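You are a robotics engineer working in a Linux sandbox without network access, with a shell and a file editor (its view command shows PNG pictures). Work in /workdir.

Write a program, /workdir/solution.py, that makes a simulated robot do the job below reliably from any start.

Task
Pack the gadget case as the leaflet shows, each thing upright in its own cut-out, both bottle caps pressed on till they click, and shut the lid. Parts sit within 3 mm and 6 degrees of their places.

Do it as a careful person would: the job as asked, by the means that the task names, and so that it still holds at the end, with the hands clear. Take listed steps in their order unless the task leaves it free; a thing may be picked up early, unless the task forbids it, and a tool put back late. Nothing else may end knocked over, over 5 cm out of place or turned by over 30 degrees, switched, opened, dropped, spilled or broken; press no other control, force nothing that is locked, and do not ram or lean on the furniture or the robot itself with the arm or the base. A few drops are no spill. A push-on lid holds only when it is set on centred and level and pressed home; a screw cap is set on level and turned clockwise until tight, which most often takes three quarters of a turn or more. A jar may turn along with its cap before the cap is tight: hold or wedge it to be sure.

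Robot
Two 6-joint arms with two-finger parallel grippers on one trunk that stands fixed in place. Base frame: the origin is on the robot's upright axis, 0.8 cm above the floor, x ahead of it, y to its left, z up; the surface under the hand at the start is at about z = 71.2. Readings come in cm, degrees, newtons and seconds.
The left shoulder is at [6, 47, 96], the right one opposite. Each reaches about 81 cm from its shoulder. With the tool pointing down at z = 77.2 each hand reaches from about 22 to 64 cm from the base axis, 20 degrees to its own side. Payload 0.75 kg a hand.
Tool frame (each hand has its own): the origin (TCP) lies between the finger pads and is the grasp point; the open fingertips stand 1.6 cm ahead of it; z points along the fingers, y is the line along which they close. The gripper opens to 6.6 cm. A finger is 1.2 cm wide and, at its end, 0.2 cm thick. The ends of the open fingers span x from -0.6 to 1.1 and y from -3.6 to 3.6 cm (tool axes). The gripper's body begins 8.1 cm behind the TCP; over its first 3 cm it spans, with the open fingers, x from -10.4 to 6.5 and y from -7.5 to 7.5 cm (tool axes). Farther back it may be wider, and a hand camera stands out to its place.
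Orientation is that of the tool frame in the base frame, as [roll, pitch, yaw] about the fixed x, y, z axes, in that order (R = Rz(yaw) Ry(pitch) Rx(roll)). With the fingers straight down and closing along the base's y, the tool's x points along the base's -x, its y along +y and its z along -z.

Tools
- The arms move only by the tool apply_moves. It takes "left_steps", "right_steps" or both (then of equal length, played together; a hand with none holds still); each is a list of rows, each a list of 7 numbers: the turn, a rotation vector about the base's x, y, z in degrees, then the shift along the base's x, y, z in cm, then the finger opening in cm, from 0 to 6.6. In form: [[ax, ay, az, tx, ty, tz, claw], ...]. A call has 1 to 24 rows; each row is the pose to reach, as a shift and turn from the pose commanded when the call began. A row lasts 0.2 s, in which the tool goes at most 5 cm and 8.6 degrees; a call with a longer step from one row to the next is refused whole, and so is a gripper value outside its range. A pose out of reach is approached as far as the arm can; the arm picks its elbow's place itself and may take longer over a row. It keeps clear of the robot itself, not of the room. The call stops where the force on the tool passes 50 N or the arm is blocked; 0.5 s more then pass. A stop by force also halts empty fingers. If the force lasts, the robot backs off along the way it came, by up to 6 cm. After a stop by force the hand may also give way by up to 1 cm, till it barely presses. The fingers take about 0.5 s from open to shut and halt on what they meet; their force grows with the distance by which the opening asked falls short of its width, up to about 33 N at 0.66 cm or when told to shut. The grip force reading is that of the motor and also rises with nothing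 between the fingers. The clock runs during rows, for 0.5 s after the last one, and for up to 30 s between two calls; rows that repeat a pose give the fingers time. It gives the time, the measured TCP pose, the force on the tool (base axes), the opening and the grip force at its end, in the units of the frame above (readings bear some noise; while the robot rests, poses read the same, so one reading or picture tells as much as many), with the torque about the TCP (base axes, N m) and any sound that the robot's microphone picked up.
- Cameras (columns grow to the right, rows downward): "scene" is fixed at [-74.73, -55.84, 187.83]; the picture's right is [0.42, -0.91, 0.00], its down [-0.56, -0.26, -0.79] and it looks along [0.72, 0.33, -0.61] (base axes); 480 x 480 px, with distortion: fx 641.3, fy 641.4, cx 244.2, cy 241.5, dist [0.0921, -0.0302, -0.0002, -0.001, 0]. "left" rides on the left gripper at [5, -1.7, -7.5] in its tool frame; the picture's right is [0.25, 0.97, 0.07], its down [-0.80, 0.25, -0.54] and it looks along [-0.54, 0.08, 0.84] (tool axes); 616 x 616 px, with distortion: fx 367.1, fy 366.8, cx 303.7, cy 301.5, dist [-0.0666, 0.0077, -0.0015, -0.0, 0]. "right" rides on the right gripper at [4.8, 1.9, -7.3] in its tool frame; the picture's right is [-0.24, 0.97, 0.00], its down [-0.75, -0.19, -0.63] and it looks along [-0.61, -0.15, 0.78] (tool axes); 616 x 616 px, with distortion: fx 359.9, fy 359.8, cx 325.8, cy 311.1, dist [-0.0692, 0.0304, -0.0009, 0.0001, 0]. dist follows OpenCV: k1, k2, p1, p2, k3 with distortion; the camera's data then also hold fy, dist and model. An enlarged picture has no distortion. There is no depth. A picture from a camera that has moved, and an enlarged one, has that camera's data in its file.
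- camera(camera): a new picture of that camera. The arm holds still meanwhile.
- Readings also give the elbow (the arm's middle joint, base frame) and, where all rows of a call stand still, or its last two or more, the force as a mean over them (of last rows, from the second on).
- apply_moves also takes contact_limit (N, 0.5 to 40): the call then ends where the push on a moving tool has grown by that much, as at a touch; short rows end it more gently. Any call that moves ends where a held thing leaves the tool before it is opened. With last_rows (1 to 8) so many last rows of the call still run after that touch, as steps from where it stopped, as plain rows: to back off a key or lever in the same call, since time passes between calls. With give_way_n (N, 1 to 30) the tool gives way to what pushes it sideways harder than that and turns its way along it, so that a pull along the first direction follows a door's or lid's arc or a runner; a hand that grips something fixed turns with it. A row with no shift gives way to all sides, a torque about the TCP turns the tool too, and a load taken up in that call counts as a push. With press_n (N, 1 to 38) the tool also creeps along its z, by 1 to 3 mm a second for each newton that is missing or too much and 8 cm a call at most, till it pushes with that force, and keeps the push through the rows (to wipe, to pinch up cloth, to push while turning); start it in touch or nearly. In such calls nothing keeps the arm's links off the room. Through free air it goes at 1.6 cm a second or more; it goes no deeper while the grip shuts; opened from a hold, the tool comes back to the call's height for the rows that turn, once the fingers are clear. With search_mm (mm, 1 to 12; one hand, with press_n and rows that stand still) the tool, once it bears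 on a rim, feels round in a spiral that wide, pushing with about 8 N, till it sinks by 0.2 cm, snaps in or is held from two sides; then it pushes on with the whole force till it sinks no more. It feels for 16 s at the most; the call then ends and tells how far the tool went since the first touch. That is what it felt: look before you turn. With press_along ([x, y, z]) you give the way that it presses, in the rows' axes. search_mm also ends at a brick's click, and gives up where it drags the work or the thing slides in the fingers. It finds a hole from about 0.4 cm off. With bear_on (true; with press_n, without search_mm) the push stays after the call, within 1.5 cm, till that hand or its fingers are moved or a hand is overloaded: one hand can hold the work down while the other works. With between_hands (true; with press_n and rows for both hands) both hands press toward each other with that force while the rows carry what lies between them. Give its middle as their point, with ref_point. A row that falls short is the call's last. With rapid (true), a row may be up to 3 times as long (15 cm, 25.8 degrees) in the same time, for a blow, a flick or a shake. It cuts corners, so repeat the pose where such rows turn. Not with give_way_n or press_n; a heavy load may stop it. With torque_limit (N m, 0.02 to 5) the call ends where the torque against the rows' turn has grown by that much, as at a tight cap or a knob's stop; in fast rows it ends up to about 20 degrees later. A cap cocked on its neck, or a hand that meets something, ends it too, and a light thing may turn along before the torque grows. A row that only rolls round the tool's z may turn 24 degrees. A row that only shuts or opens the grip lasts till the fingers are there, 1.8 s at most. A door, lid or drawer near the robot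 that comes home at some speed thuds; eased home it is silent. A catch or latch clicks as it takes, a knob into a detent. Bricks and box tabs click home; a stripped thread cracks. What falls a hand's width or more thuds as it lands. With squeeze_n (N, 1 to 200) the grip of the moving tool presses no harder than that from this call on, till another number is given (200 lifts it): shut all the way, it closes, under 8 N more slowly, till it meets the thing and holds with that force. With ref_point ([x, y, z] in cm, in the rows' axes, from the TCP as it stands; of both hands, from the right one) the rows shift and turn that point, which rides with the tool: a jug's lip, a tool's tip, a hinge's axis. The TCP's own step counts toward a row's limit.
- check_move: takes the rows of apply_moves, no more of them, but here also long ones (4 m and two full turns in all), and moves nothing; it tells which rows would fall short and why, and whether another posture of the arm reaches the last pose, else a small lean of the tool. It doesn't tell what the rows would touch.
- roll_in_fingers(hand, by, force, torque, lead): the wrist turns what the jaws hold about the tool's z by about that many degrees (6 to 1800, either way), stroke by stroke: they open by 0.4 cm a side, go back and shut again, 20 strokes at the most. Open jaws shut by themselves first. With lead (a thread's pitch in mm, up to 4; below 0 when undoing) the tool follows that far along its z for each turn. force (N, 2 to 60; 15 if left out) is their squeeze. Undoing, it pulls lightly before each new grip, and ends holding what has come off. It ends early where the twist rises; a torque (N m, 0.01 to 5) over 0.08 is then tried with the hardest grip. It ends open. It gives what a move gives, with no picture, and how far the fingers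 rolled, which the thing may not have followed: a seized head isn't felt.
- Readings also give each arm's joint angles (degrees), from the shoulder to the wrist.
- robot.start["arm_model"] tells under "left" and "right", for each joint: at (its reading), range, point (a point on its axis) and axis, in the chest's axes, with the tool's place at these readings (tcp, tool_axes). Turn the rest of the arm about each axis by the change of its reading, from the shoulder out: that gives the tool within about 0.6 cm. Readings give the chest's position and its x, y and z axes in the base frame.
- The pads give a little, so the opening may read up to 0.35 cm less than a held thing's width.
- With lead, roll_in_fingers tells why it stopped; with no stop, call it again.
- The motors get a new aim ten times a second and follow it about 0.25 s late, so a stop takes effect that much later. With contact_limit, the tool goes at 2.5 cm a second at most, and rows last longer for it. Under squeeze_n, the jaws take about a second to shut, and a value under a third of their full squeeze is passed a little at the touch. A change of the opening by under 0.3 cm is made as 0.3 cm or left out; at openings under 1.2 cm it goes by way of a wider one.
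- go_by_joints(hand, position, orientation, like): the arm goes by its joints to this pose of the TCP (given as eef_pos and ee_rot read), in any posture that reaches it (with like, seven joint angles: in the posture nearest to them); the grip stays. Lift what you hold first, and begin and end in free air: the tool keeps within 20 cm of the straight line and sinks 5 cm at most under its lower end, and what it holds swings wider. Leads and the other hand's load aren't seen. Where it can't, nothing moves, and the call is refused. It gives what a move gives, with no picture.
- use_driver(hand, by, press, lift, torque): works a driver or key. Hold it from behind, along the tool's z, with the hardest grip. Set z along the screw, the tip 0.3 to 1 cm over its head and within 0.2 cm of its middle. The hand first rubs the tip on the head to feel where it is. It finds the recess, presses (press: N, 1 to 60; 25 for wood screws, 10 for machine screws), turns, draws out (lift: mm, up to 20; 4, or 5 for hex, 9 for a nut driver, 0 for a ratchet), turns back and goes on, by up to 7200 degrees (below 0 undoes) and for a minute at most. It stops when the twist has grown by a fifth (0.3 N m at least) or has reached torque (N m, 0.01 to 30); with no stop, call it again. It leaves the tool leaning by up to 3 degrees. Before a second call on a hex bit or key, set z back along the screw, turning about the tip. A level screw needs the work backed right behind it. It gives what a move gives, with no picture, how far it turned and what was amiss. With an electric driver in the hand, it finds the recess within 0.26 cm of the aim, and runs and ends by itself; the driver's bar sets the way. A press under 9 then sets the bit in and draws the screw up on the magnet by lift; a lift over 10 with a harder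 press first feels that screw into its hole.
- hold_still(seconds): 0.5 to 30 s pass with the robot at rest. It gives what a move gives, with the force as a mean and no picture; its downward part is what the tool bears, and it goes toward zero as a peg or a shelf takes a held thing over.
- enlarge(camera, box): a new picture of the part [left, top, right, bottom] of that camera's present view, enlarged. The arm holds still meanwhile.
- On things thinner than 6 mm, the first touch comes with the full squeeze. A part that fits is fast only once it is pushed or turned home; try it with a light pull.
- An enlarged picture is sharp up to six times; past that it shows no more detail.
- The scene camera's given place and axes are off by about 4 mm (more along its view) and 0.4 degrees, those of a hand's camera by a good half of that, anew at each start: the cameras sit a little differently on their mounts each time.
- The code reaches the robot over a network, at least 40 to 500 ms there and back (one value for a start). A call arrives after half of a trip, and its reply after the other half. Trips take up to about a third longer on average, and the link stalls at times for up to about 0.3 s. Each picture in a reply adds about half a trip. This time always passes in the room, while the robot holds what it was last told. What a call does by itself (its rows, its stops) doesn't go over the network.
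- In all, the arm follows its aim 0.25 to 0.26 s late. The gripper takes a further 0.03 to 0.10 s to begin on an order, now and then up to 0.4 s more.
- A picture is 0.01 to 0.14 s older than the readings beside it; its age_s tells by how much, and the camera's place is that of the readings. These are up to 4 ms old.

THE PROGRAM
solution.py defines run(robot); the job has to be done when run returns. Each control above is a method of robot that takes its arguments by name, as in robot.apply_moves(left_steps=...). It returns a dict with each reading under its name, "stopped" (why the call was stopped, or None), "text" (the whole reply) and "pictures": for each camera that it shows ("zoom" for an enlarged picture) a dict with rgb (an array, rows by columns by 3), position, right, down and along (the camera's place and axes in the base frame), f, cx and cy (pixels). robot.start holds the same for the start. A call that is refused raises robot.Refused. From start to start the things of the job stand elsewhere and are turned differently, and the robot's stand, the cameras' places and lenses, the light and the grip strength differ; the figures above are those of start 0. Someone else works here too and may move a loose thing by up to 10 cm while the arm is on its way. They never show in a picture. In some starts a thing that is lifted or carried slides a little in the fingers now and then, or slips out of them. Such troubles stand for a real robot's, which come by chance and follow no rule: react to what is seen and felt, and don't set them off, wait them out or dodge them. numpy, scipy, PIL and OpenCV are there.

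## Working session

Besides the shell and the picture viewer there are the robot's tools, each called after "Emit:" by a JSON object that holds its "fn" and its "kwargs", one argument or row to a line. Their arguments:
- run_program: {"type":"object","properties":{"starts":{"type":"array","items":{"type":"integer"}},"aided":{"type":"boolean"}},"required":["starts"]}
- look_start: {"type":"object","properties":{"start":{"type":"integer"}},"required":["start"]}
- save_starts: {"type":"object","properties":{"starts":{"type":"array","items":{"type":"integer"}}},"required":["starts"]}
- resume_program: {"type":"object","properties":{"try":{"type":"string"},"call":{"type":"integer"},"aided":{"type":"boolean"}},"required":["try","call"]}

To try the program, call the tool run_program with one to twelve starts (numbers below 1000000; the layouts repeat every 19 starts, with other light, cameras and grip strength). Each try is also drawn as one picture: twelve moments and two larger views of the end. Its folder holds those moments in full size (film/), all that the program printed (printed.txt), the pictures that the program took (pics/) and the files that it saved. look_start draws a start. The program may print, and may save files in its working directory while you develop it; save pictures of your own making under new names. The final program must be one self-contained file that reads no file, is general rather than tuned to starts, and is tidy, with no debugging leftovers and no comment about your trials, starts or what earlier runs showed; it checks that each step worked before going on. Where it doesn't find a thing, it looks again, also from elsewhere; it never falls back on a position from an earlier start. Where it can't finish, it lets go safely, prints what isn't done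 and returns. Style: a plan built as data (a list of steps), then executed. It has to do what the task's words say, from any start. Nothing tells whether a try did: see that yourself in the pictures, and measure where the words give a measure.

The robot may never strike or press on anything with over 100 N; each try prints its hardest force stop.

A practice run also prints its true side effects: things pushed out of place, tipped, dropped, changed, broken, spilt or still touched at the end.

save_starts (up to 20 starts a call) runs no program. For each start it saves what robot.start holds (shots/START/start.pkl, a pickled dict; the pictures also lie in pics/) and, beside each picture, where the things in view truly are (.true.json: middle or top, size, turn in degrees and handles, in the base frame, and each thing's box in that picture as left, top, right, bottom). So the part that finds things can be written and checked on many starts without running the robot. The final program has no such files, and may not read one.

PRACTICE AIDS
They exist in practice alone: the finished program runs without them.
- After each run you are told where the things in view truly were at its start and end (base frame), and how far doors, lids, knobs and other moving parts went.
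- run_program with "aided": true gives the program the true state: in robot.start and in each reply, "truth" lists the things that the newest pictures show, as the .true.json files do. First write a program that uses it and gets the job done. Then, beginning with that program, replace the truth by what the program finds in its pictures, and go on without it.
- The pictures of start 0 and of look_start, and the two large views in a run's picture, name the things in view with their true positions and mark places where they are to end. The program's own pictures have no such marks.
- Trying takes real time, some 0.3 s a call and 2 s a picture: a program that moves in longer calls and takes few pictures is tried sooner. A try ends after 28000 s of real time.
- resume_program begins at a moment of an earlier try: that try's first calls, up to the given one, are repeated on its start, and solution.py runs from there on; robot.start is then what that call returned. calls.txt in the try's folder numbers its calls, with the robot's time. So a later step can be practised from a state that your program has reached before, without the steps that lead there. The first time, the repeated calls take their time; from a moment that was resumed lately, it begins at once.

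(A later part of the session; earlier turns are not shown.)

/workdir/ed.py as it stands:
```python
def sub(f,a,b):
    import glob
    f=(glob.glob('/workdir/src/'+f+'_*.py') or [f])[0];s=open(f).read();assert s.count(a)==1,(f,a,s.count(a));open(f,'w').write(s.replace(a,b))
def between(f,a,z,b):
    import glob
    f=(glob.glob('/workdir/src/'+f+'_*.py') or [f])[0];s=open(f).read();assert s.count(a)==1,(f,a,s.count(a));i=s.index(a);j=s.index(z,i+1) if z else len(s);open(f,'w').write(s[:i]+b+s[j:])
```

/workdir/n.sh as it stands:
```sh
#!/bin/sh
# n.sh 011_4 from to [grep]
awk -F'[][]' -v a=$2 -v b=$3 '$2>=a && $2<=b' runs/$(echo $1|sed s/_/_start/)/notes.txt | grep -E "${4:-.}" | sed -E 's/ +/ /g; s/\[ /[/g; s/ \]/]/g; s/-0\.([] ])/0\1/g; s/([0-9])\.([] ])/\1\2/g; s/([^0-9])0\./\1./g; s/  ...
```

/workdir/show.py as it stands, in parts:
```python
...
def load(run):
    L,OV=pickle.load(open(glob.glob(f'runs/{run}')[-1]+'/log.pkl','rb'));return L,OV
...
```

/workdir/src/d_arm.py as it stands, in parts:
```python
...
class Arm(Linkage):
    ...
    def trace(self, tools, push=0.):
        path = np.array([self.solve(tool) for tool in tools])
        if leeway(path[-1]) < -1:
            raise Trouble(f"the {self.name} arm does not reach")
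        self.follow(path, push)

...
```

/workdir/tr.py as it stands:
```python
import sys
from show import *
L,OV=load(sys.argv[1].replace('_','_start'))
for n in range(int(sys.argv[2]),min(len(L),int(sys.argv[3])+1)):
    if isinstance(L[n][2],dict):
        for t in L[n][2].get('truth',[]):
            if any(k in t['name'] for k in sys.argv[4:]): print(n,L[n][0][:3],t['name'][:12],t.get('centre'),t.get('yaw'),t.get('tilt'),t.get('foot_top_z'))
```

```bash
cd /workdir && ./n.sh 016_13 8 44 'RESULT|case'; python tr.py 016_13 15 44 insert | grep app | cut -c1-4,20-60 | paste - - -; python tr.py 016_13 15 212 'gadget case' | grep -v None| awk '{k=$5$6$8; if(k!=p)print; p=k}' | head -30; ./n.sh 016_13 43 220 'PICK|PUT|grip|lid|push|REPLY'|cut -c1-110; rm -f tmp/*.png; python show.py 016_13 194-213 s=330 c=4
```

```text
[13] case m.63 s16 [.11 -.05 .02] [0 -.2 .2]
[13] case m.63 s16 [.1 -.06 .03] [.1 -.1 .4]
[17] RESULT 0 0 [-.17 -.09 -.4 -.2 .29 -.1]
[21] RESULT 0 -.2 [-.23 -.21 -.4 -.54 .45 .16]
[25] RESULT 0 .45 [-.23 -.21 -.43 -.43 .39 .14]
[29] RESULT .3 0 [-.36 0 -.2 -.08 .04 .33]
[33] RESULT -.2 0 [-.13 -.16 -.27 -.01 .25 -.15]
[37] RESULT -.2 -.2 [-.12 -.16 -.48 -.33 .27 .01]
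[41] RESULT 0 0 [-.14 -.2 -.43 -.48 .06 -.07]
[44] case m.91 s15 [-.18 -.02 -.02] [-.1 .2 0]
[44] case m.91 s15 [-.17 -.04 .01] [0 0 0]
16 a[42.1, -0.4, 76.7] -94.0 0 [74.6, 78.8]	17 a[42.1, -0.4, 76.7] -94.0 0 [74.6, 78.7]	18 a[42.2, -0.5, 79.2] -94.0 0 [77.2, 81.3]
20 a[42.2, -0.7, 77.0] -94.0 4 [74.1, 79.9]	21 a[42.0, -0.5, 76.7] -93.0 1 [74.5, 78.9]	22 a[42.2, 0.1, 79.2] -93.0 1 [77.1, 81.3]
24 a[42.1, 0.0, 76.7] -93.0 1 [74.6, 78.8]	25 a[42.0, -0.5, 76.7] -93.0 1 [74.5, 78.9]	26 a[42.4, -0.4, 79.1] -93.0 0 [77.1, 81.2]
28 a[42.5, -0.3, 77.4] -94.0 9 [74.7, 80.1]	29 a[42.0, -0.3, 76.9] -93.0 6 [74.2, 79.7]	30 a[42.0, -0.4, 79.1] -94.0 6 [76.3, 81.8]
32 a[42.0, -0.5, 76.8] -93.0 4 [74.2, 79.4]	33 a[42.0, -0.5, 76.6] -93.0 2 [74.3, 78.9]	34 a[41.9, -0.6, 79.0] -94.0 2 [76.7, 81.2]
36 a[42.0, -0.9, 77.0] -93.0 4 [74.1, 79.9]	37 a[42.1, -0.5, 76.6] -93.0 1 [74.4, 78.8]	38 a[42.2, -0.4, 79.2] -93.0 1 [77.0, 81.3]
40 a[42.0, -0.5, 76.6] -93.0 1 [74.4, 78.8]	41 a[42.1, -0.5, 76.7] -94.0 1 [74.5, 78.9]	42 a[42.1, -0.9, 76.7] -93.0 2 [74.2, 79.1]
43 a[42.0, -1.0, 76.7] -94.0 2 [74.2, 79.2]		
15 cam gadget case [46.3, -0.6, 73.8] -94.0 0 [71.3, 76.3]
17 app gadget case [46.3, -0.7, 73.8] -94.0 0 [71.3, 76.3]
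21 app gadget case [46.3, -0.7, 73.8] -93.0 0 [71.3, 76.3]
43 app gadget case [46.2, -0.7, 73.8] -94.0 0 [71.3, 76.3]
50 app gadget case [46.1, -1.0, 73.8] -93.0 0 [71.3, 76.3]
58 app gadget case [46.1, -0.9, 73.8] -93.0 0 [71.3, 76.3]
65 app gadget case [46.0, -1.4, 73.8] -92.0 0 [71.3, 76.3]
73 app gadget case [46.0, -1.2, 73.8] -93.0 0 [71.3, 76.3]
80 app gadget case [45.8, -1.7, 73.8] -92.0 0 [71.3, 76.3]
88 app gadget case [45.8, -1.6, 73.8] -92.0 0 [71.3, 76.3]
97 app gadget case [45.7, -1.9, 73.8] -92.0 0 [71.3, 76.3]
105 app gadget case [45.7, -1.8, 73.8] -92.0 0 [71.3, 76.3]
[44] PICK insert right [42.35 -1.07 75.06] w 1.0 tool z [.08 -.04 -1] x [.99 -.06 .08]
[50] grip .0 -> .8 17.8
[50] PUT insert case [-4.2 0 3.58] 0 depth 1.4
[56] tr r [-.11 -.09 -.22] [-.1 -.1 .1] F [1 1 2] w .72 push 3
[57] grip 1.52 -> 1.52 .4
[59] PICK insert right [42.28 -1.38 75.08] w 1.0 tool z [.08 -.04 -1] x [1 -.05 .08]
[65] grip .0 -> .76 17.9
[65] PUT insert case [-4.2 0 3.58] 0 depth 1.4
[71] tr r [-.17 -.26 -.38] [-.4 .3 0] F [-4 -5 3] w .72 push 3
[72] grip 1.52 -> 1.56 .8
[74] PICK insert right [42.15 -1.68 75.14] w 1.0 tool z [.08 -.03 -1] x [1 -.05 .08]
[80] grip .0 -> .8 17.0
[80] PUT insert case [-4.2 0 3.58] 0 depth 1.4
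[86] tr r [-.13 -.09 .02] [-.4 .3 .1] F [0 1 4] w .72 push 3
[87] grip 1.52 -> 1.6 1.6
[89] PICK insert right [42.04 -2.07 75.13] w 1.0 tool z [.08 -.03 -1] x [-1 .04 -.08]
[97] grip .0 -> .84 18.3
[97] PUT insert case [-4.2 0 3.58] 0 depth 1.4
[103] tr r [-.07 -.11 -.16] [-.1 .1 -.2] F [1 1 3] w .72 push 3
[104] grip 1.52 -> 1.56 .3
[106] PICK earbud case left [57.14 19.59 72.06] w 4.38 tool z [.05 -.07 -1] x [.63 -.77 .08]
[115] grip .0 -> 4.26 33.1
[115] PUT earbud case insert [0 9.23 .3] 0 depth .8
[122] tr l [.07 .05 .1] [0 -.1 0] F [-3 2 5] w 4.26 push 3
[123] grip 5.06 -> 5.05 .1
[125] PICK mint tin left [46.29 23.65 72.06] w 2.99 tool z [-.25 -.06 -.97] x [.94 .24 -.26]
[133] grip .0 -> 2.89 32.9
[133] PUT mint tin case [-7.13 -4.02 4.68] -90 depth .0
[140] tr l [.1 -.03 .08] [-.4 0 -.1] F [2 -2 6] w 2.89 push 1
[141] grip 3.69 -> 3.69 .1
[143] PICK mint tin right [38.95 -5.36 76.36] w 2.99 tool z [0 .01 -1] x [.04 1 .01]
[152] grip .0 -> 2.89 33.1
[152] PUT mint tin insert [0 -10.18 .3] 0 depth .8
[159] tr r [0 -.07 .19] [-.1 -.1 .1] F [-1 -1 6] w 2.89 push 3
[160] grip 3.69 -> 3.69 .1
[162] PICK card reader right [33.28 -29.03 72.09] w 2.19 tool z [-.2 .17 -.97] x [.73 -.63 -.26]
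[169] grip .0 -> 2.05 32.8
[169] PUT card reader insert [0 3.96 .3] 0 depth .8
[176] tr r [-.06 -.09 .04] [0 .1 .1] F [-6 -10 4] w 2.05 push 3
[177] grip 2.85 -> 2.89 .0
[179] PICK cable reel left [38.92 28.8 72.07] w 4.38 tool z [.07 .25 -.97] x [-.26 -.93 -.26]
[187] grip .0 -> 4.18 32.9
[187] PUT cable reel insert [0 -4.6 .3] -135 depth .8
[194] tr l [0 -.04 .11] [-.1 0 .2] F [-7 10 5] w 4.18 push 3
[195] grip 4.98 -> 4.98 .8
[197] STEP lid
[202] lid m.85 s25 [-.04 -.14 .02] [.1 -.1 0]
[202] lid m.94 s24 [-.39 -.11 -.16] [.1 -.5 0]
[204] grip .0 -> .38 7.6
[206] lid m.96 s9 [-.08 -.09 -.05] [0 0 -.1]
[206] lid m.99 s8 [-.14 -.1 -.02] [-.1 -.2 -.2]
[208] lid m.93 s13 [-.01 -.12 -.06] [0 0 -.2]
[208] lid m.94 s12 [-.09 -.14 -.07] [0 .1 -.3]
[209] grip 2.0 -> 1.98 .0
```

View /workdir/tmp/a.png

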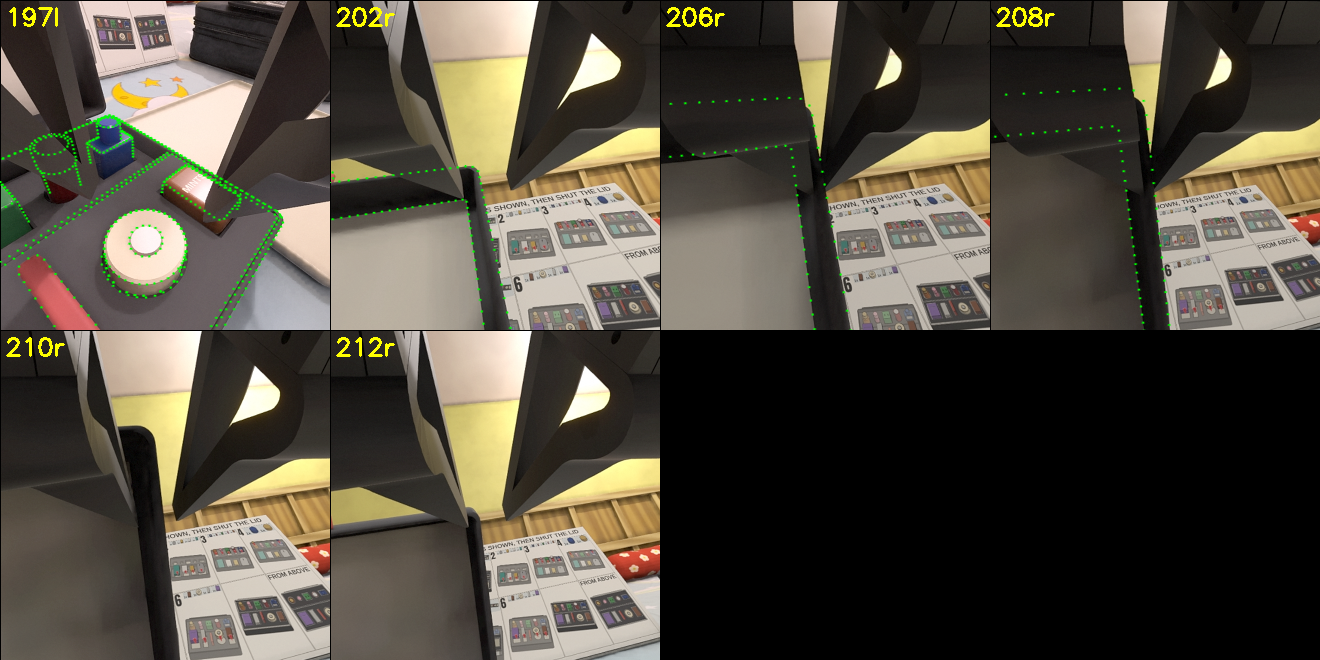

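```bash
cd /workdir && (python tr.py 016_13 7 9 insert; python tr.py 016_13 49 51 insert; python tr.py 016_13 55 66 insert; python tr.py 016_13 85 88 insert;python tr.py 016_13 102 105 insert; python tr.py 016_13 121 124 insert;python tr.py 016_13 194 196 insert)| grep app | sed 's/app foam insert//'| paste - - ; ./n.sh 016_13 47 59; ./n.sh 016_13 100 106 'insert|case'; ./n.sh 016_13 119 125 'm\.'; rm -f tmp/*.png; python show.py 016_13 55-59 102-106 s=500 c=2
```

```text
7  [50.3, -32.3, 73.7] 83.0 0 [71.7, 75.7]	8  [50.3, -32.3, 73.7] 83.0 0 [71.7, 75.7]
9  [50.2, -32.4, 82.3] 83.0 0 [80.3, 84.4]	49  [42.0, -1.0, 76.7] -94.0 2 [74.2, 79.2]
50  [41.9, -0.8, 76.7] -93.0 2 [74.2, 79.1]	51  [41.8, -0.9, 82.5] -93.0 2 [80.1, 84.8]
56  [42.0, -0.5, 76.7] -93.0 0 [74.6, 78.7]	57  [42.0, -1.0, 76.7] -93.0 2 [74.2, 79.1]
58  [41.9, -1.3, 76.7] -93.0 2 [74.2, 79.2]	60  [41.9, -1.3, 76.7] -93.0 2 [74.2, 79.2]
62  [41.9, -1.3, 76.7] -93.0 2 [74.2, 79.2]	64  [41.9, -1.3, 76.7] -93.0 2 [74.2, 79.2]
65  [41.8, -1.3, 76.6] -92.0 2 [74.3, 78.9]	66  [41.7, -1.3, 82.5] -92.0 1 [80.2, 84.8]
86  [41.7, -1.1, 77.0] -92.0 4 [74.1, 79.9]	87  [41.7, -1.4, 76.6] -92.0 1 [74.4, 78.8]
88  [41.7, -2.0, 76.7] -92.0 2 [74.3, 79.1]	103  [41.5, -1.5, 76.7] -92.0 3 [74.3, 79.1]
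104  [41.6, -1.8, 76.6] -92.0 1 [74.4, 78.7]	105  [41.6, -1.6, 77.1] -92.0 0 [75.1, 79.1]
122  [41.6, -1.6, 77.1] -92.0 0 [75.1, 79.1]	123  [41.6, -1.6, 77.1] -92.0 0 [75.1, 79.1]
124  [41.5, -1.6, 77.1] -92.0 0 [75.1, 79.1]	194  [41.5, -1.6, 77.1] -92.0 0 [75.1, 79.1]
195  [41.4, -1.6, 77.1] -92.0 0 [75.1, 79.0]	196  [41.4, -1.6, 77.1] -92.0 0 [75.1, 79.1]
[47] tr r [-.29 -.25 -.38] [-.6 .5 0] F [-8 -11 1] w 2.28
[48] insert m.82 s86 [-.01 .02 0] [0 0 .1]
[48] insert m.82 s86 [-.01 .02 0] [0 0 .1]
[49] tr r [-.08 .03 .04] [-.1 0 .1] F [0 1 2] w 2.28
[50] grip .0 -> .8 17.8
[50] PUT insert case [-4.2 0 3.58] 0 depth 1.4
[51] tr r [-.08 -.04 -.27] [0 .2 0] F [-1 1 -4] w .72
[52] sw r [0 -.02 .17] [-.1 0 0] F [-5 -8 -1] w .72
[53] insert m.80 s18 [-.12 .02 -.17] [.1 -.1 .3]
[53] case m.54 s6 [-.09 -.31 -.01] [-.4 .1 .2]
[53] case m.50 s7 [-.12 -.38 .01] [0 0 .5]
[54] tr r [-.36 -.28 -.48] [-.8 .6 0] F [-3 -4 1] w .72
[55] insert m.85 s17 [-.1 .01 -.14] [0 -.4 .3]
[55] case m.57 s6 [-.23 .02 -.03] [0 .2 .1]
[55] case m.57 s6 [-.21 .01 0] [0 0 .1]
[56] tr r [-.11 -.09 -.22] [-.1 -.1 .1] F [1 1 2] w .72 push 3
[57] grip 1.52 -> 1.52 .4
[58] tr r [.05 -.14 -.08] [0 .2 -.3] F [0 0 -4] w 1.52
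[59] case m.91 s13 [-.13 -.24 -.01] [-.3 .1 .3]
[59] case m.90 s13 [-.13 -.3 .02] [-.1 0 .4]
[59] insert m.26 s83 [-.01 -.29 .14] [-.4 .2 -.4]
[59] insert m.80 s83 [0 -.91 -.21] [-1.7 .1 .2]
[59] PICK insert right [42.28 -1.38 75.08] w 1.0 tool z [.08 -.04 -1] x [1 -.05 .08]
[100] insert m.81 s15 [-.25 .08 -.08] [.6 2.4 .3]
[100] case m.77 s17 [-.11 .04 -.02] [0 .1 .7]
[100] case m.78 s17 [-.12 .01 -.03] [0 .1 .7]
[102] insert m.79 s15 [-.25 .08 -.08] [.7 2.6 .3]
[102] case m.93 s12 [.03 0 0] [0 -.1 0]
[102] case m.91 s12 [.03 -.01 .01] [0 .5 0]
[106] case m.66 s27 [-.03 -.29 -.03] [-.3 .2 -.3]
[106] case m.72 s28 [-.02 -.34 -.03] [.1 .4 -.4]
[106] insert m.72 s90 [.05 -.05 .13] [0 -.2 -.1]
[106] insert m.72 s90 [.04 -.05 .15] [.1 -.5 -.1]
[106] STEP earbud case
[106] PICK earbud case left [57.14 19.59 72.06] w 4.38 tool z [.05 -.07 -1] x [.63 -.77 .08]
```

View /workdir/tmp/a.png

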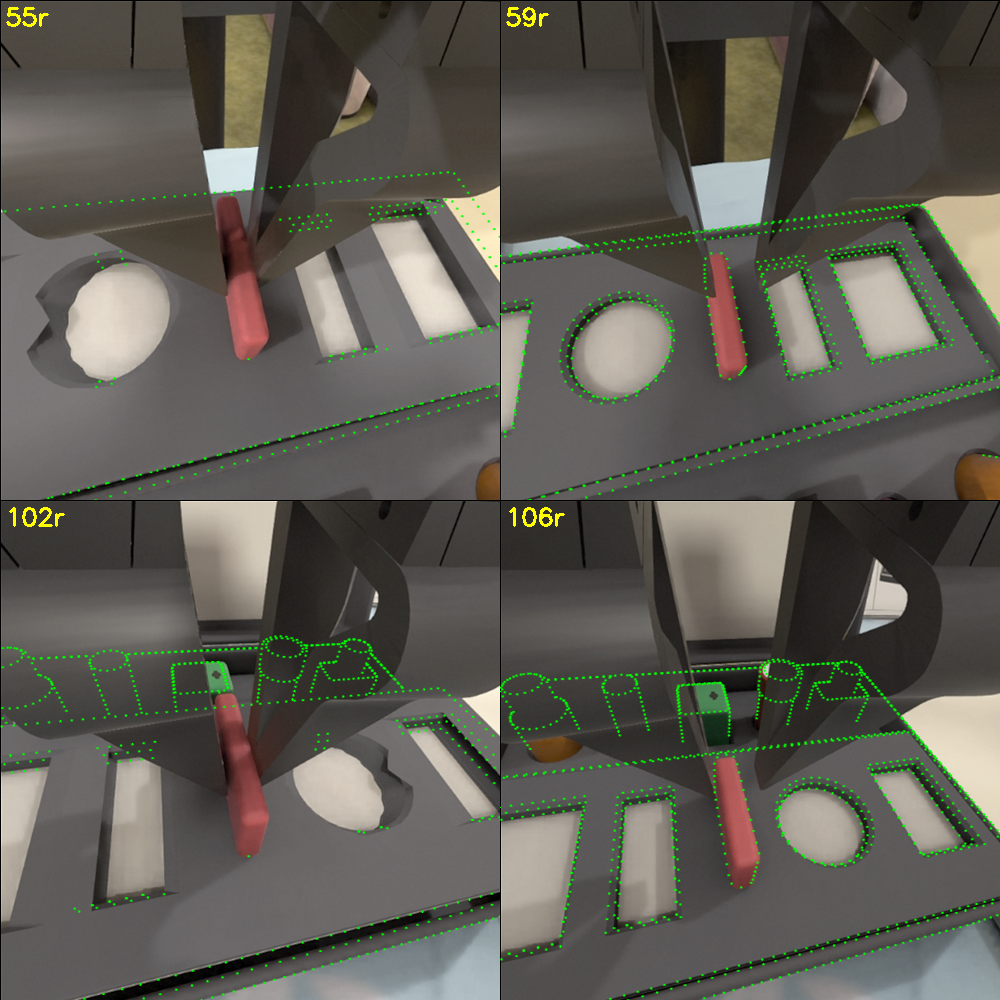

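```bash
cd /workdir
cat t13.py; python - <<'E'
import json,glob
seen={}
for k in range(19):
    row=[]
    for f in glob.glob(f'/workdir/shots/{k}/pics/*.true.json'):
        j=json.load(open(f));j=j['things'] if isinstance(j,dict) else j
        for t in j: seen.setdefault(t['name'],{})[k]=t
for n,d in seen.items():
    t=list(d.values())[0]
    if 'size' in t and max(t['size'])>9: print(n,len(d),t['size'],t.get('foot_top_z'),[(x['centre'][0],x['centre'][1],x.get('yaw')) for x in list(d.values())[:3]])
E
```

```text
from dev import *
import re,sys,time,os
ORDER=['battery bank','mouse','folding charger','fast charger','mist bottle','adaptor','cologne','flashlight','lip balm','blue cap','gold cap','insert','earbud case','mint tin','card reader','cable reel']
def mk(run):
    D=cached(run);start=pickle.load(open(f'shots/{run.split("start")[1]}/start.pkl','rb'));S=Scene(type('R',(),dict(start=start)));Body.scale=D['scale'];S.calibration.values[1]=D['bed'];S.case.put(D['case']);S.lid.put(S.lid.opened(S.case,105),S.case)
    f=f'cache/found_{run}.pkl'
    if not os.path.exists(f):
        vs=list(D['SV']);S.view_from=lambda *a:vs.pop(0);S.calibrate=lambda a:0
        for v in vs: v.arm=type('A',(),dict(camera=lambda q,c=v.camera:c))
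        S.survey();pickle.dump(({n:t.pose for n,t in S.things.items()},S.trays),open(f,'wb'))
    P,S.trays=pickle.load(open(f,'rb'))
    for n in P: S.things[n].put(P[n])
    return S
def mk2(k):
    T={}
    for f in glob.glob(f'shots/{k}/pics/*.true.json'):
        J=json.load(open(f));J=J['things'] if isinstance(J,dict) else J
        T.update({TN.get(t['name'],t['name']):t for t in J})
    S=Scene(type('R',(),dict(start=pickle.load(open(f'shots/{k}/start.pkl','rb')))));C=tpose(T['case']);Body.scale=T['case']['size'][0]/26.8;S.calibration.values[1]=C[2,3];S.case.put(C);S.lid.put(S.lid.opened(S.case,105),S.case)
    for n,t in S.things.items(): t.put(tpose(T[n]) if n in T else pose(0,-60)@C)
    for sd in(1,-1): S.trays.append(np.concatenate([moved(t.sized(t.pose),t.points) for n,t in S.things.items() if n in T and (t.pose-C)[1,3]*sd>0]))
    S.absent=[n for n in S.things if n not in T];return S
if __name__=='__main__':
  for run in list(range(19))[int(sys.argv[1])::2]:
    S=mk2(run);rnd=np.random.default_rng(0);t0=time.time();out=[]
    for n in ORDER[:2][::1 if S.case.pose[1,3]>0 else -1]+ORDER[2:]:
        t=S.things[n];o=n[:3]+':'
        try:
            for k in range(5):
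                g=next_move(S,t,rnd,0);a=g.arm;T=t.pose@g.tool;o+='%s%d'%(a.name[0].upper(),round(math.degrees(math.asin(T[2,0]))));a.q=a.solve(T);a.opening=g.width;t.put(t.pose,a)
                st=next_move(S,t,rnd,0);t.put(st.pose)
                if st.depth>.5: t.parent,t.local=t.seat.holder,t.seat.local;break
                o+='t' if st.holder is None else 'c'
        except Trouble as e: o+='FAIL';t.parent,t.local=t.seat.holder,t.seat.local
        if n not in S.absent and ('FAIL' in o or len(re.findall('[LR]',o))>2 or re.search('[45]\\d',o) or n[:3] in 'bat mou ins'): out.append(o)
    print(run,S.case.pose[:2,3].round(),'%.0fs'%(time.time()-t0),' '.join(out),flush=True)
gadget case 19 [25.7, 18.4, 4.8] [71.2, 76.0] [(50.7, 5.5, -106.0), (42.9, 2.0, -87.0), (46.3, 5.3, -85.0)]
foam insert 19 [24.8, 9.4, 3.8] [71.6, 75.4] [(50.4, -29.2, 77.0), (54.8, -27.8, 95.0), (61.5, -22.6, 98.0)]
```

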